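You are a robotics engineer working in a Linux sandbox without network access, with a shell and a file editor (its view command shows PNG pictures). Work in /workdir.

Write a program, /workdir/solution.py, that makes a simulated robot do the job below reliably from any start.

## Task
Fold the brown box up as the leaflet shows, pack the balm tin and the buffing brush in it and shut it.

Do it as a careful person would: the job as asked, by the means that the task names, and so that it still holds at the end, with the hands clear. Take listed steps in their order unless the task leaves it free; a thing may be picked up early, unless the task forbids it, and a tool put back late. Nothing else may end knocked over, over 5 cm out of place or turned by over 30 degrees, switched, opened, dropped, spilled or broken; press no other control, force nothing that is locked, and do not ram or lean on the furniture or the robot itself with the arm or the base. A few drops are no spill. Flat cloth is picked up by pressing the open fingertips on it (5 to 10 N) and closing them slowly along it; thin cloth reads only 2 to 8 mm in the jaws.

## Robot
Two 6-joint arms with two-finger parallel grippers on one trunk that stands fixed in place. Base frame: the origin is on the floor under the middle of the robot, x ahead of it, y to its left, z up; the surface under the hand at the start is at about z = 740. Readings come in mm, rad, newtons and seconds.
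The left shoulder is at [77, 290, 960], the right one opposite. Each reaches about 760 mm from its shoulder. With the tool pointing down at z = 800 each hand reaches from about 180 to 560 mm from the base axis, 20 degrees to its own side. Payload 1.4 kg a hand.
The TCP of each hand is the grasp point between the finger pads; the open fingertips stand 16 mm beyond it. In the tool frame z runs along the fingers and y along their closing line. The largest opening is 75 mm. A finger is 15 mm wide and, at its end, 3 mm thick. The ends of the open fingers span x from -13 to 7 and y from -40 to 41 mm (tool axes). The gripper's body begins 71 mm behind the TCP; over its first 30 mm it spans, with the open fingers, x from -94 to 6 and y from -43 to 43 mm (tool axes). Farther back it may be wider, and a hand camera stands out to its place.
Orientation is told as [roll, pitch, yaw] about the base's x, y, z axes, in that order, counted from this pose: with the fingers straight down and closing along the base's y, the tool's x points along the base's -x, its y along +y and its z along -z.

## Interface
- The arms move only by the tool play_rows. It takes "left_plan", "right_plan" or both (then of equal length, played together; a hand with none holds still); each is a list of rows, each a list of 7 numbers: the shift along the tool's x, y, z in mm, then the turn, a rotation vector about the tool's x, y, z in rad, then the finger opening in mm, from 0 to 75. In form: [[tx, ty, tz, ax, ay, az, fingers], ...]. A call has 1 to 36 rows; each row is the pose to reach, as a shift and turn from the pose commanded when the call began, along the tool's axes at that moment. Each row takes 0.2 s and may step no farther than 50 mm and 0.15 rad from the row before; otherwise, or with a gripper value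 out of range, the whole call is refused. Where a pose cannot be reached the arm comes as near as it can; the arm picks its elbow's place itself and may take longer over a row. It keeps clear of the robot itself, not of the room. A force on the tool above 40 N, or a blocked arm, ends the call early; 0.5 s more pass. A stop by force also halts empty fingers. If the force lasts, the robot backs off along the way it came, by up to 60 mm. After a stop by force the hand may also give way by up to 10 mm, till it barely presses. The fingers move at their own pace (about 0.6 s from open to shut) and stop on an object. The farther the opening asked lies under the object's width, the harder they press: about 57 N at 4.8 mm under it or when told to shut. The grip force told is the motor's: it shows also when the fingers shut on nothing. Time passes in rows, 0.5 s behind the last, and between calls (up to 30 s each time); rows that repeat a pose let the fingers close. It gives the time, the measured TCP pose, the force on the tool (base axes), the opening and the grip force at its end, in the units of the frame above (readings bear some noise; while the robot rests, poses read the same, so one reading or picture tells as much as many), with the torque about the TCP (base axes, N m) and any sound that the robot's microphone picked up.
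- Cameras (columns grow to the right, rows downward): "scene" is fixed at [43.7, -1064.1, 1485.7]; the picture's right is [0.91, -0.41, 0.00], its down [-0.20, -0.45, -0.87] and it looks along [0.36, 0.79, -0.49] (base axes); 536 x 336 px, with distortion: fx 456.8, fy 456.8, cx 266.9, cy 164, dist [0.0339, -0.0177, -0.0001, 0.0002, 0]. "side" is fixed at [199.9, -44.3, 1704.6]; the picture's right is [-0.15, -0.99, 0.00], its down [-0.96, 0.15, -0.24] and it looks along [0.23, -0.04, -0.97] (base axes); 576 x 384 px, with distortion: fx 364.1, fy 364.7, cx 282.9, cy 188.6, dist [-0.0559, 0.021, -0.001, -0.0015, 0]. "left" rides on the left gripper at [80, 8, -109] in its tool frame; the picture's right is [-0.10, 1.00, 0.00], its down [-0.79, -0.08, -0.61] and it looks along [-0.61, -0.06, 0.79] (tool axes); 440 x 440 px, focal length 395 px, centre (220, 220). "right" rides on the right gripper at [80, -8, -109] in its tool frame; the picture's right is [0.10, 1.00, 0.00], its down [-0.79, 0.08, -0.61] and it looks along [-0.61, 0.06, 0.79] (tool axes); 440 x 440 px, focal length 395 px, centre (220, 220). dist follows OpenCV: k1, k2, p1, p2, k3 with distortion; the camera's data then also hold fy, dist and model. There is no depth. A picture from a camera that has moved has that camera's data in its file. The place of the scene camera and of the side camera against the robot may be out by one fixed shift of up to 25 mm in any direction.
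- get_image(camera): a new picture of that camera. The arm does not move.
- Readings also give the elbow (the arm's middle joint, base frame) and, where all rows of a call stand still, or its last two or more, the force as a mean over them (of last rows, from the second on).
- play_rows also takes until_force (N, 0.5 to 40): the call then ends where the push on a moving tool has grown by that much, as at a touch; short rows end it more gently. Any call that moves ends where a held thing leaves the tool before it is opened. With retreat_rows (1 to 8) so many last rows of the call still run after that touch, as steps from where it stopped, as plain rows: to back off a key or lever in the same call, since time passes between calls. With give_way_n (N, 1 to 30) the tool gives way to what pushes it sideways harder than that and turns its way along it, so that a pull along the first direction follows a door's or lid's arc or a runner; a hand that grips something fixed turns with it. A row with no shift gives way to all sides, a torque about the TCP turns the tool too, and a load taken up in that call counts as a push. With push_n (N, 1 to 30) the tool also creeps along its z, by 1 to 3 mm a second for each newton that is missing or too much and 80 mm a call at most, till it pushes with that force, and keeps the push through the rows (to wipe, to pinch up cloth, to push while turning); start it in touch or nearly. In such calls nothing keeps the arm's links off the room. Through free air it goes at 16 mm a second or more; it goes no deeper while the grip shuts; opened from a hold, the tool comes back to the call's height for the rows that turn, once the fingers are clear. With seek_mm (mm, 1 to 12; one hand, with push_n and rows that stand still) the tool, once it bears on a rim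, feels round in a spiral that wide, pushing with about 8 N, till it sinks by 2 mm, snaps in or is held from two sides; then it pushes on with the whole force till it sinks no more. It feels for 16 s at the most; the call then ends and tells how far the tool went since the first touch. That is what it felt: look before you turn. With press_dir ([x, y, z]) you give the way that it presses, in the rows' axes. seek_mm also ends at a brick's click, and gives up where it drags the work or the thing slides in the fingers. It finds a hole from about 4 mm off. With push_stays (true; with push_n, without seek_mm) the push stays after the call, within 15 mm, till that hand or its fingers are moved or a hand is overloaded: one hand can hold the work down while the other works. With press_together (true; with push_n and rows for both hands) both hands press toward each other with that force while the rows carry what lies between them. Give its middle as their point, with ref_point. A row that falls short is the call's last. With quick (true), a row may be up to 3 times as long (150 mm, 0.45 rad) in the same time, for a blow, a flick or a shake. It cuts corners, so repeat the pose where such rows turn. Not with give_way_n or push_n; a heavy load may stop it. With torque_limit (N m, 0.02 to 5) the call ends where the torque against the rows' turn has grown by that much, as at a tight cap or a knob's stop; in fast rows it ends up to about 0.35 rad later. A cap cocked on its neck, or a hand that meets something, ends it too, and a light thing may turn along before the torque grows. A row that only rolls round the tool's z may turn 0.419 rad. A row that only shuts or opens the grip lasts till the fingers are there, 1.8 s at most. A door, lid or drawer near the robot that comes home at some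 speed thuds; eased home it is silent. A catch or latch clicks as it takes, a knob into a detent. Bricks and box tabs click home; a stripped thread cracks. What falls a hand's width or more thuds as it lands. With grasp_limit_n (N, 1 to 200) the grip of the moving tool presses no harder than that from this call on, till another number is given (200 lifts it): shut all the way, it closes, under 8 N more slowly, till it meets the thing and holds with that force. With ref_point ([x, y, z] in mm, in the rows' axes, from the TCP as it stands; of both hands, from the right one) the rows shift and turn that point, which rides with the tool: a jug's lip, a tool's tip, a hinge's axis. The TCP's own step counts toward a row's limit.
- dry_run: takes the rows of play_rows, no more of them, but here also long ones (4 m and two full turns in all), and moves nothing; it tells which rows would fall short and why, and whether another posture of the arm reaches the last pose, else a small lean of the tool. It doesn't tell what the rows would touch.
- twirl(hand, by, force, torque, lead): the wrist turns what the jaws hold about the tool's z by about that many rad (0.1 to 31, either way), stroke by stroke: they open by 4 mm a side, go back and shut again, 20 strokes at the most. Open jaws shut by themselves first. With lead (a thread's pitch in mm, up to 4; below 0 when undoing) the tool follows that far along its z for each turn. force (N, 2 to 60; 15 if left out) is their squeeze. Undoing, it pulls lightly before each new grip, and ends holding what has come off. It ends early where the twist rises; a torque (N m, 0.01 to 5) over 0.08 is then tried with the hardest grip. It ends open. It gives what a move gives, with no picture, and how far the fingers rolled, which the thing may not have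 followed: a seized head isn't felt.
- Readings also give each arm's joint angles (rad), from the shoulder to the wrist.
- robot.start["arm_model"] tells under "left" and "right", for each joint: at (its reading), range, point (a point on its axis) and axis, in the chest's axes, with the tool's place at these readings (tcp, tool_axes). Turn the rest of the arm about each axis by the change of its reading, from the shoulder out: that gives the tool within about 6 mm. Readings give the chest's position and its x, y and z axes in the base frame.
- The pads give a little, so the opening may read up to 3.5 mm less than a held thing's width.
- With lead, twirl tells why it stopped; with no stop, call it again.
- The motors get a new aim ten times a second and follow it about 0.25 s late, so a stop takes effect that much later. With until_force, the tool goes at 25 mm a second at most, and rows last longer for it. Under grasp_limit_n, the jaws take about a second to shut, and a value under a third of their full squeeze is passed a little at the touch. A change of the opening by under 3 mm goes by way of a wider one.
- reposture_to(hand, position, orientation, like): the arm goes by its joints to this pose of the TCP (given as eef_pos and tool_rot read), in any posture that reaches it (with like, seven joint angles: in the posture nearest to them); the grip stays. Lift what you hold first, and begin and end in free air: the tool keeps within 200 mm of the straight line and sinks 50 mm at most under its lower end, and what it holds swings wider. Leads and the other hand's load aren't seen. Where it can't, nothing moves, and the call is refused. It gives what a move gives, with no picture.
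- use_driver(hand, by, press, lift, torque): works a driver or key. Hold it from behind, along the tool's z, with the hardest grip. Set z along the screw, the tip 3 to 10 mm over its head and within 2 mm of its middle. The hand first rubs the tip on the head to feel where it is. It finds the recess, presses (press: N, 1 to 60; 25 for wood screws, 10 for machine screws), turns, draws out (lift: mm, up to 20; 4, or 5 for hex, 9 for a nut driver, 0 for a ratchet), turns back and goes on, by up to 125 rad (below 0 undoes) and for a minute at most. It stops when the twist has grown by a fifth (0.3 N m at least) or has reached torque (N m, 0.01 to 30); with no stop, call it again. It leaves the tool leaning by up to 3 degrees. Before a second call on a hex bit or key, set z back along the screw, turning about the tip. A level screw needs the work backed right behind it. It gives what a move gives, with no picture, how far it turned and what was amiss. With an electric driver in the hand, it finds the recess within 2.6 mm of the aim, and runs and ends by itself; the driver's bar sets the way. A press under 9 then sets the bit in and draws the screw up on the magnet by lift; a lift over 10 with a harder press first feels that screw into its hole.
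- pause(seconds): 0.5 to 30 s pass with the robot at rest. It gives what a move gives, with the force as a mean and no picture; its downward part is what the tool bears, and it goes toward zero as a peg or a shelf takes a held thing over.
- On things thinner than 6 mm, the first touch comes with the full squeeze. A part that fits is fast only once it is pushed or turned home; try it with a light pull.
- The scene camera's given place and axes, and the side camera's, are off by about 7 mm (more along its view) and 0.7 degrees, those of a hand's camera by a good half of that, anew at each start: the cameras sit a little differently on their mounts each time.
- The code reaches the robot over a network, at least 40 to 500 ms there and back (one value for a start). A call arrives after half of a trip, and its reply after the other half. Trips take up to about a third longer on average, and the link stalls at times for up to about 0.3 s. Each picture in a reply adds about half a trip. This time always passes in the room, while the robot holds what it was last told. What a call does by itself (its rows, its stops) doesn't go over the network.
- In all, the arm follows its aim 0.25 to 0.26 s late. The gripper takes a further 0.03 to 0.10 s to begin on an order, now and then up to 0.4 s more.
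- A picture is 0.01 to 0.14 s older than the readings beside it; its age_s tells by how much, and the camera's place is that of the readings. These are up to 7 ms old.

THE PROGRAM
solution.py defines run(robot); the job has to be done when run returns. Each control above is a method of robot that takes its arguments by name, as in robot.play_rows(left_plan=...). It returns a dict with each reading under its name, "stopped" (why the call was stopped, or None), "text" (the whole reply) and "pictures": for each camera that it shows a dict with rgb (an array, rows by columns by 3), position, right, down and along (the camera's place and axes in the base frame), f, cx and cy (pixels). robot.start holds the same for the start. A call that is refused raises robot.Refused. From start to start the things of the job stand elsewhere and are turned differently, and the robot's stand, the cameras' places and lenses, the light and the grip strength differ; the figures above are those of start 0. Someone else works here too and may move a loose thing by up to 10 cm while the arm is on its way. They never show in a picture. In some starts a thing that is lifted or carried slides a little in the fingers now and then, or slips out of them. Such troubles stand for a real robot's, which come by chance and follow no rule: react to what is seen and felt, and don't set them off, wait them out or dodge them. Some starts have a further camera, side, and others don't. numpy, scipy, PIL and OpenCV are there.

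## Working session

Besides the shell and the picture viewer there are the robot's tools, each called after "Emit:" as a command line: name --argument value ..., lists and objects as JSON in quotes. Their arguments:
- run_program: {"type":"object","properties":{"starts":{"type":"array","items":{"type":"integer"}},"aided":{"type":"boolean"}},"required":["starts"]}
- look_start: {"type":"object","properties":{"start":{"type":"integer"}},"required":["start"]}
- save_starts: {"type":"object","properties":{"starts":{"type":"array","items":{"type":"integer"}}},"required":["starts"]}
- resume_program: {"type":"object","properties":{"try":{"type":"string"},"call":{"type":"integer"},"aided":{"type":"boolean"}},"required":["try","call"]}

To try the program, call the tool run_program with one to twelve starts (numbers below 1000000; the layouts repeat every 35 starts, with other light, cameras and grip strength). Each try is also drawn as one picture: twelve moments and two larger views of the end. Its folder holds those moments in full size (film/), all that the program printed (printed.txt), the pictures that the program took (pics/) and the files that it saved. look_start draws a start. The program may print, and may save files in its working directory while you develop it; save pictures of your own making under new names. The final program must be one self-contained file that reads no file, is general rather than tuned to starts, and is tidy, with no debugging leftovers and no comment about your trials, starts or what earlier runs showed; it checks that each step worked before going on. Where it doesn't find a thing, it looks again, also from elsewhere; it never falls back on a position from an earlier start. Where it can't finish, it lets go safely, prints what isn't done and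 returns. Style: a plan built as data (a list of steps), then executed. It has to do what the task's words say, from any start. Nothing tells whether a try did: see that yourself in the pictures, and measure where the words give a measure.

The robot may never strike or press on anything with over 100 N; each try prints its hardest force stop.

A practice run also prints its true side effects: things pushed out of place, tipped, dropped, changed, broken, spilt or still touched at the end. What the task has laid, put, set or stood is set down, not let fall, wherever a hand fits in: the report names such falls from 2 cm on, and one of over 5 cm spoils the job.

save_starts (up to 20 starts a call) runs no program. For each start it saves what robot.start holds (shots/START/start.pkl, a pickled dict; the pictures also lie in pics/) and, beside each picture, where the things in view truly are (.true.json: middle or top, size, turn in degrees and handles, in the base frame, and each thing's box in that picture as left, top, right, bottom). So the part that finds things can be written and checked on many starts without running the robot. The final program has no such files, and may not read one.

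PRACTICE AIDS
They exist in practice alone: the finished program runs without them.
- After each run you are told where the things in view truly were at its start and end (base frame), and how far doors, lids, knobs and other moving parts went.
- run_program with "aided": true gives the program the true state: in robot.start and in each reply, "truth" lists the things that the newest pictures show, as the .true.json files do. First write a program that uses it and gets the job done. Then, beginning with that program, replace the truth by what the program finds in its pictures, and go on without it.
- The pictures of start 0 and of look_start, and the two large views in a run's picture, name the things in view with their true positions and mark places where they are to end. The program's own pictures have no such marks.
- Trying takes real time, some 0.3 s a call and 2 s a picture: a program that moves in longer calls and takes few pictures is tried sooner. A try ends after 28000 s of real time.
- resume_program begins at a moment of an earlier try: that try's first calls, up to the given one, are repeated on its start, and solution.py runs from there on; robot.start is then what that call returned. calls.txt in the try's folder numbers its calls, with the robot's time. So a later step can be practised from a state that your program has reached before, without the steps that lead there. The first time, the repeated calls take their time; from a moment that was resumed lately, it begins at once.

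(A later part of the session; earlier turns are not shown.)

```bash
cd /workdir; cat src/d_arm.py
```

```text
# ---------------------------------------------------------------- moving the arms


class Way:
    """A waypoint of the fingers' ends: place, tool axes, opening, and the force they are to exert at an offset."""

    def __init__(self, tip, axes, gap, force=0 * UP, offset=0 * UP):
        self.tip, self.axes, self.gap, self.force, self.offset = tip, axes, gap, force, offset

    def moved(self, shift=0 * UP, gap=None, force=0 * UP):
        return Way(self.tip + shift, self.axes, self.gap if gap is None else gap, force, self.offset)

    def back(self, distance, gap=None):
        return self.moved(-distance * self.axes[:, 2], gap)

    def on(self, thing):
        """From a thing's axes into the world's."""
        axes = thing.axes
        return Way(thing.to_world(self.tip), axes @ self.axes, self.gap, axes @ self.force, axes @ self.offset)

    def seen_from(self, thing):
        return Way(thing.to_own(self.tip), thing.axes.T @ self.axes, self.gap)

    def balls(self, hand):
        balls = tool_balls(hand, self.gap)
        return self.tip + (balls[:, :3] - TIP) @ self.axes.T, balls[:, 3]


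def subdivided(start, rows, step):
    """Rows of (TCP, axes, opening), with more put in so that none is longer than step mm."""
    tcp, axes = start
    fine = []
    for goal, goal_axes, gap in rows:
        spin = turn_vector(goal_axes @ axes.T)
        count = int(max(norm(goal - tcp) / step, norm(spin) / .14)) + 1
        fine += [(tcp + (goal - tcp) * t, turn(spin * t) @ axes, gap) for t in np.arange(1, count + 1) / count]
        tcp, axes = goal, goal_axes
    return fine


def camera_pose(picture):
    axes = np.c_[picture['right'], picture['down'], picture['along']]
    return vec(*picture['position']), Rotation.from_matrix(axes).as_matrix()


class Arm:
    def __init__(self, link, name):
        self.link, self.name = link, name
        self.cal = CAL_MEAN.copy()
        self.aim = self.reading()
        self.aim_gap = min(self.gap, 75.)
        position, axes = camera_pose(link.reply['pictures'].get(name) or link.picture(name))
        self.mount = (position - self.aim[0]) @ self.aim[1], self.aim[1].T @ axes

    def read(self, what):
        return np.array(self.link.reply[f'{self.name}_{what}'], float)

    def reading(self):
        return self.read('eef_pos'), Rotation.from_euler('xyz', self.read('tool_rot')).as_matrix() @ HAND_DOWN

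    @property
    def gap(self):
        return float(self.read('finger_gap'))

    @property
    def force(self):
        return self.read('contact_force')

    @property
    def q(self):
        return self.nearest_posture(*self.reading())

    def nearest_posture(self, tcp, axes):
        """A pose is told more finely than the joints' angles, but only these tell the posture for sure."""
        q, told = solve(self.name, tcp, axes), self.read('joint angles')[[0, 1, 3, 4, 5, 6]]
        return q if abs(q - told).max() < .1 else told

    def now(self):
        tcp, axes = true_pose(self.name, self.cal, self.q)
        return Way(tcp + axes @ TIP, axes, self.aim_gap)

    def posture_behind(self, position, axes):
        """The joint readings that go with a camera pose as the robot tells it."""
        axes = axes @ self.mount[1].T
        return self.nearest_posture(position - axes @ self.mount[0], axes)

    def true_mount(self, cal):
        return self.mount[0] + cal[6:9], turn(cal[9:12] / 1000) @ self.mount[1]

    def true_camera(self, q, cal):
        (tcp, axes), (position, own) = true_pose(self.name, cal, q), self.true_mount(cal)
        return tcp + axes @ position, axes @ own

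    def balls(self):
        """Balls that fill the whole arm as it stands."""
        return arm_balls(self.name, true_angles(self.name, self.cal, self.q), round(self.gap))[:2]

    def posture(self, way):
        """The joint angles to ask for, so that the fingers truly get to the waypoint and exert its force."""
        goal = way.tip - way.axes @ TIP
        tcp, axes = goal, way.axes
        for _ in range(3):
            q = solve(self.name, tcp, axes)
            if joint_room(q) < -.08:
                raise Trouble(f'a place is out of the {self.name} arm\'s reach')
            true_tcp, true_axes = true_pose(self.name, self.cal, q)
            tcp, axes = tcp + goal - true_tcp, way.axes @ true_axes.T @ axes
        _, _, points, joint_axes = chain(self.name, q)
        torque = (joint_axes * np.cross(way.tip + way.offset - points, way.force)).sum(1) / 1000
        return np.clip(q + torque * (1 / STIFFNESS + FLEX), Q_LOW + .002, Q_HIGH - .002)

    def play(self, rows, carrying=False, **options):
        """Runs rows of (TCP, axes, opening). Card that slips from between the fingers ends them only when carrying."""
        slips = 0
        while rows:
            rows = subdivided(self.aim, rows, 46.)
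            part = rows[:36]
            tcp, axes = self.aim
            plan = [[*(axes.T @ (p - tcp)), *turn_vector(axes.T @ r), gap] for p, r, gap in part]
            reply = self.link.call('play_rows', **{self.name + '_plan': np.array(plan, float).tolist()}, **options)
            self.aim, self.aim_gap = part[-1][:2], part[-1][2]
            slipped = re.search(r'row (\d+).*held thing left', reply['stopped'] or '')
            short = re.search('.*short by.*', reply['text'])
            if reply['stopped'] or short and norm(self.reading()[0] - self.aim[0]) > 25:
                self.aim, self.aim_gap = self.reading(), min(self.gap, 75.)
                slips += 1
                if carrying or not slipped or slips > 15:
                    raise Trouble(f'the {self.name} arm stopped ({reply["stopped"] or short[0]})')
            rows = rows[int(slipped[1]) - 1 if slipped else 36:]

    def follow(self, ways, step=30., **options):
        """Goes straight from waypoint to waypoint, by at most step mm a row."""
        rows = [(*chain(self.name, self.posture(way))[:2], way.gap) for way in ways]
        self.play(subdivided(self.aim, rows, step), **options)

    def track(self, ways, step=8., most=10.):
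        """Goes from waypoint to waypoint, and makes up at each for what friction or a load left the hand short."""
        extra = 0 * UP
        for way in ways:
            self.follow([way.moved(extra, force=way.force)] * 2, step)
            extra = np.clip(extra + way.tip - self.now().tip, -most, most)

    def swing(self, postures, gap, **options):
        """Goes from posture to posture by the joints."""
        rows = []
        for a, b in zip(postures, postures[1:]):
            for count in range(1, 200):
                tcp, axes = chain(self.name, np.linspace(a, b, count + 1))[:2]
                spin = turn_vector(axes[1:] @ np.swapaxes(axes[:-1], 1, 2))
                if norm(np.diff(tcp, axis=0)).max() < 42 and norm(spin).max() < .135:
                    break
            rows += [(p, r, gap) for p, r in zip(tcp[1:], axes[1:])]
        self.play(rows, **options)

    def grip(self, gap, rows=3, **options):
        self.play([(*self.aim, gap)] * rows, **options)

    def settle(self):
        """In free air: counts further moves from where the hand has got to."""
        self.aim = self.reading()

    def downward(self, force, plumb=False):
        """The options of a call that keeps pressing straight down. Unless plumb, it aims askew for the arm's give."""
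        aim = -UP if plumb else pressing_aim(self.name, self.q)
        return dict(push_n=-force * aim[2], press_dir=(self.aim[1].T @ aim).tolist())

    def hover(self, way, step=10., **options):
        """In free air: gets to a waypoint, and creeps on while friction leaves the hand aside of it."""
        for _ in range(4):
            self.follow([way] * 2, step, **options)
            self.settle()
            if norm((self.now().tip - way.tip) * vec(1, 1, .6)) < 2.5:
                break

    def land(self, way, force):
        """Sets the fingers down from just above, and presses."""
        self.hover(way.moved(8 * UP))
        self.follow([way.moved(3 * UP), way.moved(force=-UP * 3), way.moved(force=-UP * force * .5)])
        self.grip(way.gap, 8, **self.downward(force))

    def unload(self):
        """Stays in place, but stops pressing on whatever the hand bears on."""
        self.settle()
        if norm(self.force) > 9:
            way = self.now()
            self.follow([way.moved(force=self.force * part) for part in (.3, .6, .85)], step=10)
            self.settle()

    def rise(self, height):
        """Takes the hand up from whatever it bears on: straight, as far as the joints allow."""
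        self.unload()
        way = self.now()
        ways = [way.moved(part * UP) for part in np.arange(height, 0, -12)[::-1]]
        ways = list(itertools.takewhile(lambda up: joint_room(solve_tip(self.name, up.tip, up.axes)) > 0, ways))
        self.follow(ways, step=13)
        self.settle()
        rest = height - 12 * len(ways)
        for out in (0, -30, -60, 30) if rest > 0 else ():
            if joint_room(raised(self.q, rest, out)) > -.01:
                self.swing([self.q, raised(self.q, rest, out)], way.gap)
                self.settle()
                break


class Link:
    """The robot, its latest reply, and the number of clicks heard."""

    def __init__(self, robot):
        self.robot, self.reply = robot, robot.start
        self.clicks = 0

    def call(self, control, **arguments):
        try:
            self.reply = getattr(self.robot, control)(**arguments)
        except self.robot.Refused as refusal:
            raise Trouble(f'{control} was refused: {refusal}') from None
        self.clicks += sum(line.count('click') for line in self.reply['text'].splitlines() if 'heard' in line)
        return self.reply

    def wait(self, seconds):
        self.call('pause', seconds=seconds)

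    def picture(self, camera):
        return self.robot.get_image(camera=camera)['pictures'][camera]
```

View /workdir/runs/096_start197/film.png

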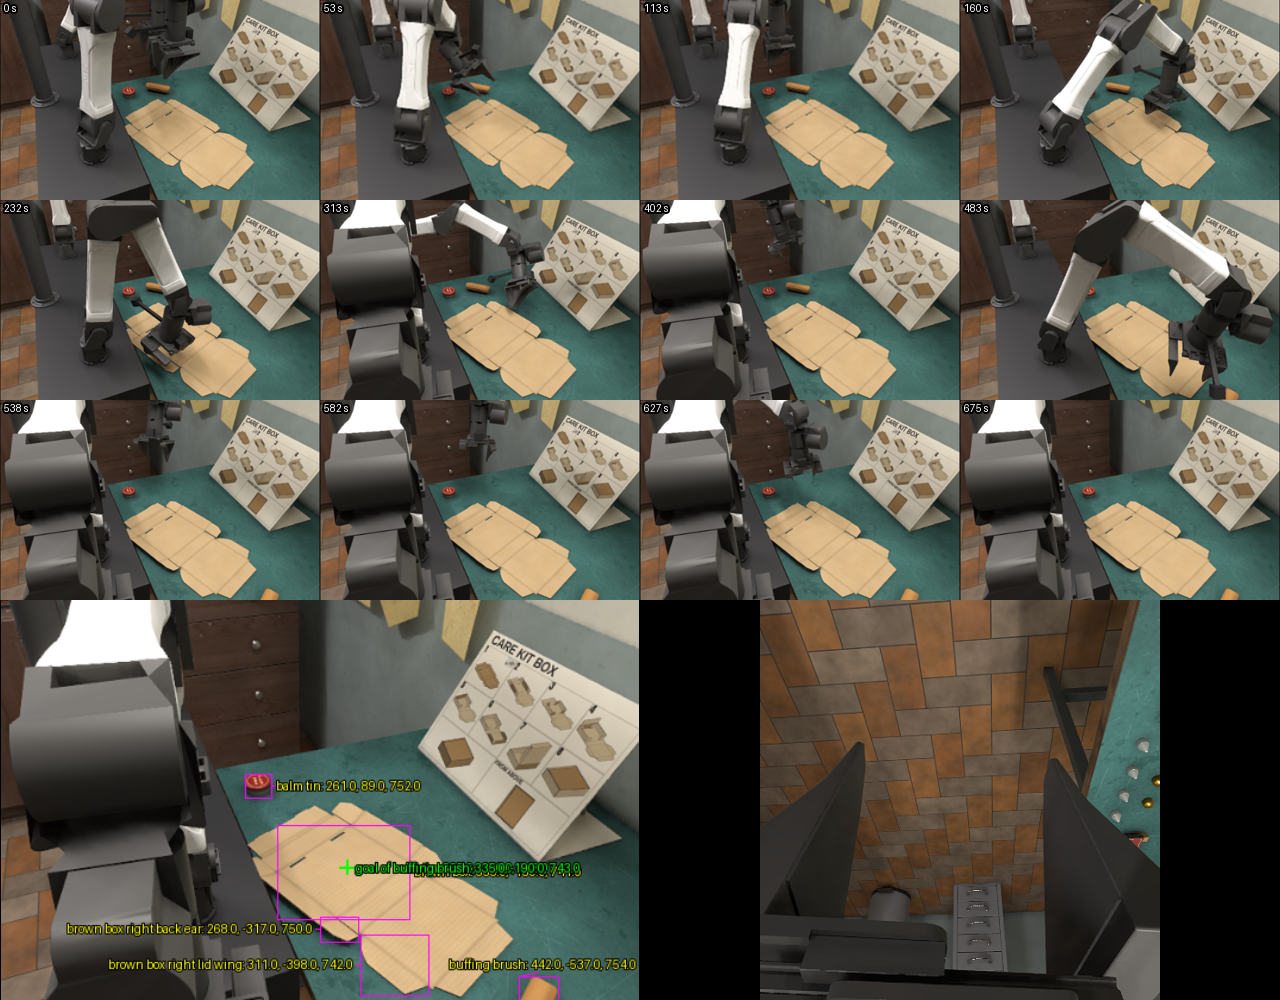

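```bash
cd /workdir; cat src/i1_work.py src/i3_job.py
```

```text
# ---------------------------------------------------------------- through free air

HOLD_FORCE, DRAG_FORCE = 24., 11.
CARRY_HEIGHT = 62.


def parking(hand, camera):
    """A posture swung outwards, with the hand well above the table, that hides little of the table from a camera."""
    cells = grid(np.arange(220, 700, 30.), np.arange(-500, 501, 30.), [TABLE]).reshape(-1, 3)

    def hidden(q):
        centres, radii, _ = arm_balls(hand, q)
        return (to_segment(centres, cells, camera) < radii + 10).any(1).mean()

    return min((vec(swing, -.05, 1.68, 1.3, np.pi / 2, 0) for swing in (-1.5, -1.75, -2.)),
               key=lambda q: hidden(q) - .06 * q[0])


class Workplace:
    """The arms, what is known of the things around them, and the ways between these."""

    def __init__(self, robot):
        self.link = Link(robot)
        self.arms = {name: Arm(self.link, name) for name in SIDE}
        self.items = {'brush': Item('brush', (104, 36, 29)), 'tin': Item('tin', (53, 53, 25))}
        self.first_picture = robot.start['pictures'].get('scene') or self.link.picture('scene')
        self.parking = {name: parking(name, vec(*self.first_picture['position'])) for name in SIDE}
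        self.bench = self.box = self.carried = None
        self.guesses = ()       # further shapes that the box may have taken since it was last seen
        self.mapped, self.failures, self.misses = False, 0, collections.Counter()
        self.parked, self.busy = set(), set()
        self.dice = np.random.default_rng(0)

    def other(self, arm):
        return self.arms['left' if arm.name == 'right' else 'right']

    def loose_items(self):
        return [item for item in self.items.values() if item.place is not None and not item.packed]

    def room(self, without=None):
        return self.bench.with_items([item for item in self.loose_items() if item is not without])

    def cloud(self, box=None, without=()):
        """Points on the card and on what is packed, in the box's axes."""
        return np.vstack([(box or self.box).cloud(without)] + [
            self.box.to_own(item.to_world(item.cloud())) + CARD * UP for item in self.items.values() if item.packed])

    def all_shapes(self):
        return np.vstack([self.cloud()] + [self.box.bent(angles).cloud() for angles in self.guesses])

    def set_box(self, box):
        """The box has moved, and what is packed with it."""
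        for item in self.items.values():
            if item.packed:
                spot = box.to_world(self.box.to_own(item.origin))
                item.place = vec(*spot[:2], item.place[2] + box.place[2] - self.box.place[2])
        self.box = box

    def clearances(self, arm, gap, other_q, load=None):
        """A function that tells, for postures of an arm, how far it is from things, from the robot's body and from
        the other arm, and where its fingers are. A load is given as points in tool axes."""
        room, other = self.room(), self.other(arm)
        card = cKDTree(self.box.to_world(self.all_shapes()) if self.box else [0 * UP])
        rival = arm_balls(other.name, other_q, round(other.gap))[:2]

        def clearances(q):
            centres, radii, points = arm_balls(arm.name, q, gap)
            body, tips = body_room(centres, radii, points), centres[:, -1]
            if load is not None:
                tcp, axes = chain(arm.name, q)[:2]
                centres = np.concatenate([centres, tcp[:, None] + load @ np.swapaxes(axes, 1, 2)], 1)
                radii = np.r_[radii, np.full(len(load), 3.)]
            things = np.minimum(np.minimum(card.query(centres)[0] - 2, centres[..., 2] - TABLE) - radii,
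                                room.clearance(centres, radii)[:, None]).min(1)
            return np.c_[things, body, mutual_room(centres, radii, *rival)], tips

        return clearances

    def detours(self, start, goal):
        """Lists of postures between two others: none, then ever higher ones, and at last roundabout ones."""
        yield []
        lifts = sorted(itertools.product((0, 30, 60, 100, 150, 210), (0, 50, 100, -50, -100)),
                       key=lambda lift: lift[0] + 1.5 * abs(lift[1]))
        for up, out in lifts[1:]:
            high = [raised(start, up, out), raised(goal, up, out)]
            yield from (high[:1], high[1:], high)
        for spread in np.linspace(.1, 1, 250):
            high = [raised(q, *self.dice.uniform([30, -50], [130, 70])) for q in (start, goal)]
            via = high[0] + (high[1] - high[0]) * self.dice.uniform(0, 1, 6) + self.dice.normal(0, .5 * spread, 6)
            yield [high[0], np.clip(via, Q_LOW + .1, Q_HIGH - .1), high[1]]

    def free_path(self, arm, goal, gap, other_q, load=None, start=None):
        """Postures that lead a hand to the goal over whatever lies between."""
        planned, start = start is not None, arm.q if start is None else start
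        clearances = self.clearances(arm, round(gap if planned else max(gap, arm.gap)), other_q, load)
        ends, end_tips = clearances(np.array([start, goal]))
        for vias in self.detours(start, goal) if ends[1, 2] > 0 else ():
            postures = [start, *vias, goal]
            if vias and joint_room(np.array(vias)).min() < 0:
                continue
            found, tips = clearances(np.vstack([np.linspace(a, b, int(np.abs(b - a).max() / .05) + 2)
                                                for a, b in zip(postures, postures[1:])]))
            away = norm(tips[:, None] - end_tips)[..., None]
            if (found >= np.minimum((ends - 3 + away * vec(.2, 0, .06)).min(1), vec(22, 0, 14))).all():
                return postures
        return None

    def travel(self, arm, way, load=None, **options):
        self.go(arm, arm.posture(way), way.gap, load, **options)

    def go(self, arm, goal, gap=75., load=None, **options):
        other = self.other(arm)
        postures = self.free_path(arm, goal, gap, other.q, load)
        if postures:
            self.parked.discard(arm.name)
            arm.swing(postures, gap, **options)
            arm.settle()
        elif other.name in self.busy | self.parked:
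            raise Trouble(f'there is no free way for the {arm.name} hand')
        else:
            self.park(other, keep=arm)
            self.go(arm, goal, gap, load, **options)

    def bring_both(self, arm, way, other_way):
        """Takes both hands to waypoints at the box, in an order that leaves the second a free way."""
        turns = [(arm, way.on(self.box)), (self.other(arm), other_way.on(self.box))]
        self.park(turns[1][0])
        if not self.free_path(turns[1][0], turns[1][0].posture(turns[1][1]), other_way.gap, arm.posture(turns[0][1])):
            self.park(arm)
            turns.reverse()
        for hand, goal in turns:
            self.travel(hand, goal)
            self.busy.add(hand.name)

    def park(self, arm, keep=None):
        if arm.name not in self.parked:
            busy = set(self.busy)
            self.busy |= {keep.name} if keep else set()
            try:
                self.go(arm, self.parking[arm.name])
            finally:
                self.busy = busy
            self.parked.add(arm.name)

    def free_hands(self, height=0.):
        """Lets go of everything and lifts both hands clear; one that only holds the card down goes last."""
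        if self.guesses:
            height = max(height, self.all_shapes()[:, 2].max() + 30)
        for arm in sorted(self.arms.values(), key=lambda arm: -arm.gap):
            now = arm.now().tip[2] - TABLE
            try:
                if now < max(120, height) and arm.name not in self.parked:
                    if arm.gap > 1:
                        arm.grip(min(75., arm.gap + 30), grasp_limit_n=200)
                    arm.rise(max(70, height - now))
            except Trouble as trouble:
                print(f'While letting go, {trouble}.')
        self.busy.clear()

# ---------------------------------------------------------------- at the box

UPRIGHT = 86.       # degrees: a side that is gripped any more upright is pushed into the way of the lid's wings


class Job(Watcher):
    def follow(self, arm, ways, step=30., **options):
        arm.follow([way.on(self.box) for way in ways], step, **options)

    def approach(self, arm, way):
        """Goes to a waypoint just before the box, and sees from there that the box is where it was."""
        self.travel(arm, way.on(self.box))
        self.glance(arm)

    def approach_holding(self, arm, way, holding):
        """As approach, while the other hand holds the card down."""
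        self.bring_both(arm, way, holding.moved(HOVER * UP))
        self.other(arm).land(holding.on(self.box), HOLD_FORCE)
        self.glance(arm)

    def close_in(self, arm, grip):
        """From before a panel's edge, grips it."""
        _, near, astride = grip.open_ways(self.box)
        self.follow(arm, [near.back(6)], step=8)
        arm.settle()
        arm.track([near.on(self.box), astride.on(self.box)], step=6, most=5)
        self.follow(arm, grip.closing_ways(self.box))
        askew = grip.lowest(self.box) - self.box.bend(grip.name) > 20
        if not CARD - 2.1 < arm.gap < CARD + (3.6 if askew else 2.1):
            self.misses[grip.name] += 1
            raise Trouble(f'the fingers missed the {grip.name}')

    def bend(self, arm, grip, angle):
        now = grip.lowest(self.box)
        self.follow(arm, [grip.way(self.box, a) for a in np.linspace(now, angle, int(abs(angle - now) / 6) + 2)])
        self.box = self.box.bent(creases(grip.name, angle))

    def let_go(self, arm, grip):
        arm.grip(30)
        self.follow(arm, [grip.way(self.box, gap=30., off=40)], step=12)
        arm.settle()

    # ------------------------------------------------------------ carrying the items

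    def picking(self, arm, item, grasp):
        """The score and the turn of the best way to pick an item up. A block turns into line as the fingers shut."""
        turns = np.arange(0, 360, 15) if item.round else vec(0, 12, -12, 24, -24, 34, -34)
        places = item.place + np.outer(np.radians(turns), UP)
        scores = self.reaching(arm, item, grasp, places)
        best = np.argmax(scores - (0 if item.round else .008 * abs(turns)))
        return scores[best], np.radians(turns[best])

    def reaching(self, arm, item, grasp, places):
        """How well a hand gets to its grasp of an item that lies at these places."""
        moves = Moves(arm, [Move(None, [outlook(grasp), grasp.moved(CARRY_HEIGHT * UP), grasp])])
        centres, radii = grasp.balls(arm.name)
        card = cKDTree(self.box.to_world(self.cloud())).query(on_places(places, centres), distance_upper_bound=60)[0]
        return np.minimum(moves.rate(self.room(without=item), places)[0][:, 0], (card - radii).min(1) / 12)

    def pick_up(self, arm, item, grasp):
        askew = UP * self.picking(arm, item, grasp)[1]
        self.travel(arm, outlook(grasp).on(item.at(item.place + askew)))
        self.glance_at(arm, item)
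        target = item.at(item.place + askew)
        if self.reaching(arm, item, grasp, target.place[None])[0] < -.1:
            raise Trouble(f'the {item.name} has moved')
        arm.follow([grasp.moved(45 * UP).on(target)], step=15)
        arm.hover(grasp.moved(32 * UP).on(target))
        arm.follow([grasp.on(target)], step=8)
        arm.grip(0)
        item.lose(item.place)
        if not item.held_by(arm.gap):
            raise Trouble(f'the fingers missed the {item.name}')
        self.carried = arm, item, grasp, target.place
        arm.follow([grasp.moved(CARRY_HEIGHT * UP, 0.).on(target)], step=15, carrying=True)

    def carry_to(self, place):
        arm, item, grasp, _ = self.carried
        above = grasp.moved((CARRY_HEIGHT + CARD) * UP, 0.).on(item.at(place))
        self.travel(arm, above, (item.cloud() - grasp.tip) @ grasp.axes + TIP, carrying=True)

    def set_down(self, place, floor=0.):
        arm, item, grasp, _ = self.carried
        down = grasp.moved(floor * UP, 0.).on(item.at(place))
        arm.hover(down.moved(50 * UP), carrying=True)
        arm.follow([down.moved(8 * UP), down.moved(-UP, force=-3 * UP)], step=6, carrying=True)
        if not item.held_by(arm.gap):
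            raise Trouble(f'the {item.name} has slipped out of the fingers')
        if arm.now().tip[2] > down.tip[2] + 14:
            raise Trouble(f'the {item.name} does not get down')
        item.place, self.carried = place, None
        arm.grip(item.size[1] + 14 if floor else 75)
        arm.rise(CARRY_HEIGHT)

    def recover(self):
        """Puts back what a hand still carries, and takes both hands clear."""
        if self.carried:
            arm, item, _, origin = self.carried
            item.lose(arm.now().tip)
            item.tumbled |= not item.held_by(arm.gap)
            try:
                if item.held_by(arm.gap):
                    arm.aim_gap = 0.
                    arm.rise(max(TABLE + CARRY_HEIGHT + 10 - arm.now().tip[2], 1))
                    self.carry_to(origin)
                    self.set_down(origin)
            except Trouble as trouble:
                print(f'While putting the {item.name} back, {trouble}.')
            self.carried = None
        self.free_hands()

    def withdraw(self):
        try:
            self.recover()
            for arm in self.arms.values():
                self.park(arm)
        except Trouble as trouble:
            print(f'While taking the hands away, {trouble}.')

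    def work_place(self):
        """Where the hands work best, as far as the table has room there."""
        depth = self.bench.on_top(CELLS)
        roomy = CELLS[depth >= min(150, depth.max())]
        return roomy[np.argmin(norm(roomy - (400, 0)))]

    def free_places(self, item):
        places = grid(np.arange(200, 760, 30), np.arange(-540, 541, 30), np.radians(np.arange(0, 360, 30))).reshape(-1, 3)
        room, rims = self.room(without=item), on_places(places, item.outline())
        card = cKDTree(self.box.to_world(self.box.cloud())[:, :2])
        return places[(room.on_top(rims).min(1) > 25) & (room.clearance(rims, 0) > 30)
                      & (card.query(rims[..., :2])[0].min(1) > 45)]

    def moving(self, item, places, merits):
        """The action that takes an item to the best of these places that a hand can; None if there is none."""
        options = []
        for arm, (grasp, tilt) in itertools.product(self.arms.values(), grasps(item)) if len(places) else ():
            score = self.picking(arm, item, grasp)[0]
            if score > ENOUGH / 2:
                scores = self.reaching(arm, item, grasp, places)
                values = np.where(scores > ENOUGH, merits + .2 * np.minimum(scores, score) - .002 * tilt, -np.inf)
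                options += [(values.max(), arm, grasp, places[np.argmax(values)])] * int(np.isfinite(values.max()))
        if not options:
            return None
        return functools.partial(self.set_aside, item, *max(options, key=lambda option: option[0])[1:])

    def setting_aside(self):
        """The action that takes the nearest item far from where the hands work best; None if none is in the way."""
        middle = self.work_place()
        for item in sorted(self.loose_items(), key=lambda item: norm(item.place[:2] - middle)):
            places = self.free_places(item)
            places = places[norm(places[:, :2] - middle) > norm(item.place[:2] - middle) + 60]
            action = self.moving(item, places, np.minimum(norm(places[:, :2] - middle), 380) / 400)
            if action:
                return action
        return None

    def handiness(self, item, places):
        """How well either hand can take an item at these places from above."""
        turns = np.radians(np.arange(0, 360, 60) if item.round else [0])
        return np.max([self.reaching(arm, item, grasp, places + spin * UP) for spin in turns
                       for arm in self.arms.values() for grasp, tilt in grasps(item) if tilt <= 15], 0)

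    def fetching(self, item):
        """The action that brings an item near, if only a leaning hand gets to it."""
        if self.handiness(item, item.place[None])[0] > ENOUGH:
            return None
        places = self.free_places(item)
        return self.moving(item, places, self.handiness(item, places) - norm(places[:, :2] - self.work_place()) / 600)

    def set_aside(self, item, arm, grasp, place):
        self.park(self.other(arm))
        self.pick_up(arm, item, grasp)
        self.carry_to(place)
        self.set_down(place)

    # ------------------------------------------------------------ bringing the box within reach

    def handles(self):
        """The grips by which the box can be slid: the arm, its move with the box in hand, and the moves that take it."""
        for name, arm in itertools.product(SIDES, self.arms.values()):
            if self.box.bend(name) < LIFTED:
                continue
            upright = self.box if self.box.bend(name) > 70 else self.box.bent({name: 90})
            cloud = self.cloud(without=[name])
            for pitch in (0, 22, -22, 42, -42):
                grips = edge_grips(self.box, name, [pitch], [0])
                for alike in grips[:len(grips) // 2], grips[len(grips) // 2:]:
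                    keys = alike[0].open_ways(upright)[::2]
                    takes = clear_moves(arm.name, [Move(grip, grip.open_ways(self.box)[::2] + keys, grip.cost)
                                                   for grip in alike], cloud)
                    if takes:
                        yield arm, Move(alike[0], keys), takes

    def footholds(self, room):
        """As handles, for fingers that press on the card and drag it along."""
        for arm in self.arms.values():
            moves = holding_moves(self, arm, BASE_SPOTS[:3] + LID_SPOTS[:1], [self.box])
            moves = [Move(move.how, move.keys, move.cost + 1, move.feet) for move in moves]
            scores = Moves(arm, moves).rate(room, self.box.place[None])[0][0] if moves else np.zeros(0)
            for number in self.dice.permutation(np.flatnonzero(scores > .6))[:6]:
                yield arm, moves[number], [moves[number]]

    def destination(self, routes, room, chains, least, margin):
        """Of the places that the box can be slid to, a near one that suits a next step, and those after it."""
        spots = np.flatnonzero(np.isfinite(routes.costs) & (routes.fit > min(margin, routes.fit.max() - 10)))
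        spots = self.dice.permutation(spots[spots != routes.start])[:2400]
        spots = spots[np.argsort(routes.costs[spots])]
        steps = [step for chain in chains for step in chain]
        teams = {step: step.teams(self) for step in steps}
        merits = np.full(len(spots), -np.inf)
        for first in (chain[0] for chain in chains):
            for part in np.array_split(np.arange(len(spots)), len(spots) // 150 + 1):
                choices = best_choices(teams[first], room, routes.places[spots[part]])
                merits[part] = [choice.value if choice.score > least else -np.inf for choice in choices]
                if (merits > .75).sum() > 60:
                    break
            if np.isfinite(merits).any():
                break
        else:
            return None
        merits -= routes.costs[spots] / 4000
        few = np.argsort(-merits)[:80]
        for step in steps:
            if step is not first:
                merits[few] += [.4 * max(choice.value, 0)
                                for choice in best_choices(teams[step], room, routes.places[spots[few]])]
        return spots[few[np.argmax(merits[few])]]

    def sliding(self, chains, dragging=False, least=1.5 * ENOUGH):
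        """The action that slides the box, with one hold, towards a place that suits the steps; None if there is none.
        Dragging is a last resort, and so are places where the box only just fits."""
        room = self.room()
        routes = Routes(room, self.box, [*self.handles(), *(self.footholds(room) if dragging else ())])
        goal = self.destination(routes, room, chains, least, 0 if dragging else 8)
        if goal is None:
            return None
        arm, hold, places = routes.first_leg(goal)
        return functools.partial(self.slide if isinstance(hold, Grip) else self.drag, arm, hold, places)

    def drag(self, arm, way, places):
        self.park(self.other(arm))
        self.approach(arm, way.moved(HOVER * UP))
        arm.land(way.on(self.box), DRAG_FORCE)
        pull = DRAG_FORCE * (.45 * unit((places[-1] - places[0]) * vec(1, 1, 0)) - .5 * UP)
        arm.follow([way.on(self.box.at(place)).moved(force=pull) for place in places[1:]], step=10,
                   **arm.downward(DRAG_FORCE))
        self.set_box(self.box.at(self.box.place + (arm.now().tip - way.on(self.box).tip) * vec(1, 1, 0)))
        arm.rise(HOVER)

    def slide(self, arm, grip, places):
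        self.park(self.other(arm))
        self.box = self.box.bent({grip.name: min(self.box.bend(grip.name), UPRIGHT)})
        self.approach(arm, grip.open_ways(self.box)[0])
        self.close_in(arm, grip)
        resting = self.box.bend(grip.name)
        if resting <= 70:
            self.bend(arm, grip, 90)
        way = grip.way(self.box)
        places[0] = self.box.place
        arm.follow([way.on(self.box.at(place)) for place in places], step=16, carrying=True)
        self.set_box(self.box.at(places[-1]))
        self.let_go(arm, grip)
        self.box = self.box.bent({grip.name: max(resting, rest_after(85))})

    # ------------------------------------------------------------ working through the plan

    def complete(self, chains):
        """Does the chains of steps, each in its own order, and looks after every action."""
        tries, shifts = collections.Counter(), 0
        while True:
            self.find_lost_items()
            for item in self.loose_items():     # one that has fallen into the box is set down anew, if it can be
                item.packed = self.box.holds(item) and self.handiness(item, item.place[None])[0] <= ENOUGH
            pending = [steps for steps in ([step for step in chain if not step.done(self)] for chain in chains)
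                       if steps]
            if not pending:
                return
            options = [(best_choices(chain[0].teams(self), self.room(), self.box.place[None], 8)[0], chain[0])
                       for chain in pending]
            choice, step = max(options, key=lambda option: option[0].value)
            shift = None
            if choice.score <= ENOUGH:
                shift = (step.preparation(self) or self.sliding(pending) or self.setting_aside()
                         or self.sliding(pending, True) or self.sliding(pending, True, max(choice.score, 0) + .1))
            elif choice.value < step.picky and shifts < 2:
                shift = self.sliding(pending)
            shifts = shifts + 1 if shift else 0
            tries[step] += not shift
            if tries[step] > step.tries or shifts > 10:
                raise Trouble(f'it did not manage to {step.title}')
            if not shift and choice.score <= 0:
                raise Trouble(f'there is no place on the table from which to {step.title}')
            try:
                shift() if shift else self.perform(step, choice)
                self.failures = 0
            except Trouble as trouble:
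                self.failures += 1
                print(f'While about to {step.title}: {trouble}.')
                self.recover()
            self.take_stock([name for name in SIDES if 0 < self.box.bend(name) <= 70] if shift else step.watched)

    def perform(self, step, choice):
        self.park(self.other(choice.arm))
        try:
            step.run(self, choice.arm, choice.move.how, *(aid.how for aid in choice.aids))
        finally:
            self.guesses = step.outcomes(self)
        if self.guesses:
            self.free_hands()
        self.busy.clear()

    def take_stock(self, watched):
        """Looks at the result of an action; with the hands higher up, if they can't get anywhere from where they are."""
        for height in (120, 200):
            try:
                return self.look(watched)
            except Trouble as trouble:
                print(f'While looking, {trouble}.')
                self.free_hands(height)
        self.look(watched)
```

```bash
cd /workdir; cat src/g_plan.py; wc -l runs/096_start197/calls.txt; tail -70 runs/096_start197/calls.txt | cut -c1-220
```

```text
# ---------------------------------------------------------------- choosing hands, postures and the box's place

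ENOUGH = .2     # of scores: 0 is at some limit, 1 is well clear of all
JAM = .3        # so much of the arm's give may lie against dragging fingers
HOVER = 50.     # from this height a hand comes down to hold the card


class Move:
    """One way for a hand to do its part: key waypoints, the points that need table under them, and details.
    Fingers that drag against a direction while they press down jam if the arm gives that way."""

    def __init__(self, how, keys, cost=0., feet=((0, 0),), limit=1., against=0 * UP):
        self.how, self.keys, self.cost, self.limit, self.against = how, keys, cost, limit, against
        self.feet = np.array([vec(*foot[:2], 0) for foot in feet])


def clear_moves(hand, moves, cloud, margin=2.):
    """The moves whose hand keeps off the table and off the points, the fingers' ends aside."""
    tree = cKDTree(np.vstack([cloud[cloud[:, 2] > 2 * CARD], -999 * UP]))
    kept = []
    for move in moves:
        centres, radii = (np.array(part) for part in zip(*(key.balls(hand) for key in move.keys)))
        if ((centres[..., 2] - radii)[:, :-2].min() > margin
                and (tree.query(centres, distance_upper_bound=60)[0] - radii).min() > margin):
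            kept.append(move)
    return kept


class Moves:
    """A hand's moves for one purpose, rated together for many places of the thing they belong to."""

    def __init__(self, arm, moves):
        self.arm, self.hand, self.moves = arm, arm.name, moves
        self.tips = np.array([[key.tip for key in move.keys] for move in moves])
        self.axes = np.array([[key.axes for key in move.keys] for move in moves])
        self.feet = np.array([move.feet for move in moves])
        self.costs, self.limits = np.array([(move.cost, move.limit) for move in moves]).T
        self.against = np.array([move.against for move in moves])
        self.gap = max(key.gap for key in moves[0].keys)

    def balls(self):
        balls = tool_balls(self.hand, self.gap)
        return self.tips[:, :, None] + (balls[:, :3] - TIP) @ np.swapaxes(self.axes, -1, -2), balls[:, 3]

    def rate(self, room, places):
        """Scores [place, move] and postures [place, move, key, 6]."""
        tips, axes = on_places(places, self.tips), about(2, places[:, 2, None, None]) @ self.axes
        readings = rough_readings(self.hand, self.arm.cal, tips, axes)
        scores = np.minimum.reduce([(joint_room(readings).min(-1) - .01) / .24,
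                                    np.nan_to_num(readings[..., 2].min(-1) - Q_LOW[2] - .1) / .55,
                                    room.on_top(on_places(places, self.feet)).min(-1) / 25,
                                    np.broadcast_to(self.limits, tips.shape[:2])])
        reached = scores > 0
        q = np.full(readings.shape, np.nan)
        if reached.any():
            q[reached] = solve_tip(self.hand, tips[reached], axes[reached])
            q = np.where(np.isnan(q), readings, q)
            centres, radii, points = arm_balls(self.hand, q[reached], self.gap)
            wrist = (centres[..., :ARM_BALLS, 2] - radii[:ARM_BALLS]).min(-1) - TABLE - 20
            clearance = np.minimum.reduce([body_room(centres, radii, points) + 6, wrist,
                                           room.clearance(centres, radii) - 2])
            against = (self.against @ about(2, -places[:, 2]))[reached]
            jam = (pressing_aim(self.hand, q[reached][:, 0]) * against).sum(-1)
            scores[reached] = np.minimum.reduce([scores[reached], clearance.min(-1) / 25,
                                                 np.interp(jam, (JAM / 2, 2 * JAM), (1, .35))])
        return scores, q


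class Choice:
    def __init__(self, score, value, arm=None, move=None, aids=()):
        self.score, self.value, self.arm, self.move, self.aids = score, value, arm, move, aids


class Team:
    """The moves of the working hand and, for each duty of the other, its moves and the keys during which it lasts."""

    def __init__(self, arm, helper, moves, duties=()):
        self.usable = bool(moves) and all(aids for aids, _ in duties)
        if not self.usable:
            return
        self.work = Moves(arm, moves)
        self.duties = []
        centres, radii = self.work.balls()
        for aids, during in duties:
            aid = Moves(helper, aids)
            aid_centres, aid_radii = aid.balls()
            apart = [np.minimum(mutual_room(aid_centres[:, 0], aid_radii, own.reshape(-1, 3), np.tile(radii, len(own))),
                                mutual_room(aid_centres[:, -1, None], aid_radii, own[[0, -1]], radii).min(1))
                     for own in centres[:, during]]
            self.duties.append((aid, during, self.apart_score(np.array(apart))))

    @staticmethod
    def apart_score(clearance):
        return np.minimum((clearance - 4) / 24, 1)

    def choices(self, room, places, tries):
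        """The best choice for each place."""
        scores, q = self.work.rate(room, places)
        best = [Choice(-1., -1.)] * len(places)
        hopeful = np.flatnonzero(scores.max(1) > 0)
        if not len(hopeful):
            return best
        rated = [aid.rate(room, places[hopeful]) for aid, _, _ in self.duties]
        for row, place in enumerate(hopeful):
            pairs = [np.minimum(apart, aid_scores[row]) for (_, _, apart), (aid_scores, _) in zip(self.duties, rated)]
            values = np.minimum.reduce([scores[place]] + [pair.max(1) for pair in pairs]) - self.work.costs
            for move in np.argsort(-values)[:tries]:
                if values[move] <= max(best[place].value, -.3):
                    break
                score, cost, aids = scores[place, move], self.work.costs[move], []
                for (aid, during, _), pair, (_, aid_q) in zip(self.duties, pairs, rated):
                    few = np.argsort(aid.costs - pair[move])[:3 * tries]
                    own = arm_balls(self.work.hand, q[place, move, during], self.work.gap)
                    others = arm_balls(aid.hand, aid_q[row, few][:, [0, -1], None], aid.gap)
                    apart = np.nan_to_num(mutual_room(*own[:2], *others[:2]), nan=-99)
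                    apart = np.minimum(apart[:, 0].min(1), apart[:, 1, [0, -1]].min(1))
                    both = np.minimum(pair[move, few], self.apart_score(apart))
                    pick = np.argmax(both - aid.costs[few])
                    score, cost = min(score, both[pick]), cost + aid.costs[few[pick]]
                    aids.append(aid.moves[few[pick]])
                if score > 0 and score - cost > best[place].value:
                    best[place] = Choice(score, score - cost, self.work.arm, self.work.moves[move], aids)
        return best


def best_choices(teams, room, places, tries=2):
    options = [[Choice(-1., -1.)] * len(places)] + [team.choices(room, places, tries) for team in teams if team.usable]
    return [max(choices, key=lambda choice: choice.value) for choices in zip(*options)]


class Routes:
    """The cheapest ways to slide the box, hold by hold, from where it is to all places of a lattice. Only a grip
    can turn it; fingers that press on it cannot."""

    STRIDE, TURNS, REGRIP = 25., 36, 500.

    def __init__(self, room, box, handles):
        self.room, self.box = room, box
        x, y, yaw = box.place
        xs, ys = x + self.STRIDE * np.arange(-20, 21), y + self.STRIDE * np.arange(-36, 37)
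        xs, ys = xs[(xs > min(200, x - 1)) & (xs < max(700, x + 1))], ys[abs(ys) < max(500, abs(y) + 1)]
        lattice = grid(xs, ys, yaw + 2 * np.pi * np.arange(self.TURNS) / self.TURNS)
        places = lattice.reshape(-1, 3)
        fit = np.concatenate([room.fit(box, part) for part in np.array_split(places, 20)])
        start = np.argmin(norm(places - box.place))
        self.least_fit = min(fit[start] - 3, 0)
        free = fit >= self.least_fit
        self.places, self.fit = places[free], fit[free]
        index = np.where(free, np.cumsum(free) - 1, -1)
        self.start, count = index[start], len(self.places)
        index = index.reshape(lattice.shape[:3])
        index = np.pad(index, ((1, 1), (1, 1), (0, 0)), constant_values=-1)
        shifts = list(itertools.product((1, 0, -1), repeat=3))[:13]
        a, b = np.tile(index.ravel(), 13), np.concatenate([np.roll(index, shift, (0, 1, 2)).ravel() for shift in shifts])
        a, b, length = (part[(a >= 0) & (b >= 0)] for part in (a, b, np.repeat(norm(shifts), index.size)))
        straight = self.places[a, 2] == self.places[b, 2]
        length *= self.STRIDE * (1 + np.maximum(15 - self.fit[b], 0) / 8)
        a, b, length, straight = np.r_[a, b], np.r_[b, a], np.r_[length, length], np.r_[straight, straight]
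        self.layers, edges = [None], [(a[:0], a[:0], length[:0])]
        for arm, move, takes in handles:
            scores = Moves(arm, [move]).rate(room, self.places)[0][:, 0]
            layer = count * len(self.layers)
            both = (scores[a] > ENOUGH) & (scores[b] > ENOUGH) & (straight | isinstance(move.how, Grip))
            edges.append((layer + a[both], layer + b[both], (length * (2 - scores[b]))[both]))
            ends = np.flatnonzero(scores > .5)
            spots = np.flatnonzero(scores > np.where(np.arange(count) == self.start, ENOUGH, .5))
            taking = Moves(arm, takes)
            scores = taking.rate(room, self.places[spots])[0]
            costs = np.where(scores > np.where(spots == self.start, ENOUGH, .5)[:, None], taking.costs, np.inf)
            here = takes[np.argmin(costs[spots == self.start].sum(0))]
            self.layers.append((arm, move, here.how))
            spots, costs = (part[np.isfinite(costs.min(1))] for part in (spots, costs.min(1)))
            edges.append((spots, layer + spots, self.REGRIP * (.5 + costs)))
            edges.append((layer + ends, ends, np.full(len(ends), self.REGRIP / 2)))
        tails, heads, weights = (np.concatenate(part) for part in zip(*edges))
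        graph = csr_matrix((weights, (tails, heads)), (count * len(self.layers),) * 2)
        costs, self.previous = dijkstra(graph, True, self.start, return_predecessors=True)
        self.costs = costs[:count]

    def first_leg(self, goal):
        """The arm, its hold and the places of the first leg on the way to the goal."""
        nodes = [goal]
        while nodes[0] != self.start:
            nodes.insert(0, self.previous[nodes[0]])
        layers, spots = np.divmod(nodes[1:], len(self.places))
        arm, move, hold = self.layers[layers[0]]
        places = self.places[spots[:np.argmax(layers == 0)]]
        places[:, 2] = self.box.place[2] + np.unwrap(places[:, 2] - self.box.place[2])
        return arm, hold, self.straightened(Moves(arm, [move]), places)

    def straightened(self, moves, places):
        for last in range(len(places) - 1, 0, -1):
            line = np.linspace(places[0], places[last], 2 * last + 1)
            if last == 1 or (self.room.fit(self.box, line).min() >= min(self.room.fit(self.box, places).min(), 10)
                             and moves.rate(self.room, line)[0].min() > 2 * ENOUGH):
                return np.vstack([line[:-1], self.straightened(moves, places[last:])])
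        return places


254 runs/096_start197/calls.txt
185 442.6 s play_rows
186 444.2 s play_rows
187 445.7 s play_rows
188 447.5 s play_rows
189 451.4 s play_rows
190 452.8 s play_rows
191 455.5 s play_rows
192 457.9 s play_rows
193 459.9 s play_rows
194 462.6 s play_rows
195 462.8 s get_image
196 463.2 s get_image
197 476.6 s play_rows
198 482.3 s play_rows
199 482.5 s get_image
200 482.9 s get_image
201 496.6 s play_rows
202 503.8 s play_rows
203 504.0 s get_image
204 504.4 s get_image
205 507.1 s play_rows
206 511.6 s play_rows
207 511.8 s get_image
208 512.2 s get_image
209 523.2 s play_rows
210 523.4 s get_image
211 523.8 s get_image
212 533.3 s play_rows
213 535.3 s play_rows
214 537.4 s play_rows
215 537.6 s get_image
216 538.0 s get_image
217 543.3 s play_rows
218 543.6 s get_image
219 544.0 s get_image
220 554.0 s play_rows
221 554.2 s get_image
222 554.6 s get_image
223 563.8 s play_rows
224 565.7 s play_rows
225 567.7 s play_rows
226 568.0 s get_image
227 568.4 s get_image
228 577.9 s play_rows
229 579.9 s play_rows
230 581.8 s play_rows
231 582.0 s get_image
232 582.4 s get_image
233 593.3 s play_rows
234 593.5 s get_image
235 593.9 s get_image
236 603.9 s play_rows
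237 604.1 s get_image
238 604.5 s get_image
239 614.6 s play_rows
240 614.8 s get_image
241 615.2 s get_image
242 625.9 s play_rows
243 626.1 s get_image
244 626.5 s get_image
245 637.0 s play_rows
246 637.3 s get_image
247 637.6 s get_image
248 648.0 s play_rows
249 648.2 s get_image
250 648.6 s get_image
251 659.0 s play_rows
252 659.2 s get_image
253 659.6 s get_image
254 674.5 s play_rows
```

Emit:
save_starts --starts '[197]'

```text
shots/197: start.pkl, pics/000_scene.true.json, pics/000_right.true.json, pics/000_left.true.json, pics/000_side.true.json
```

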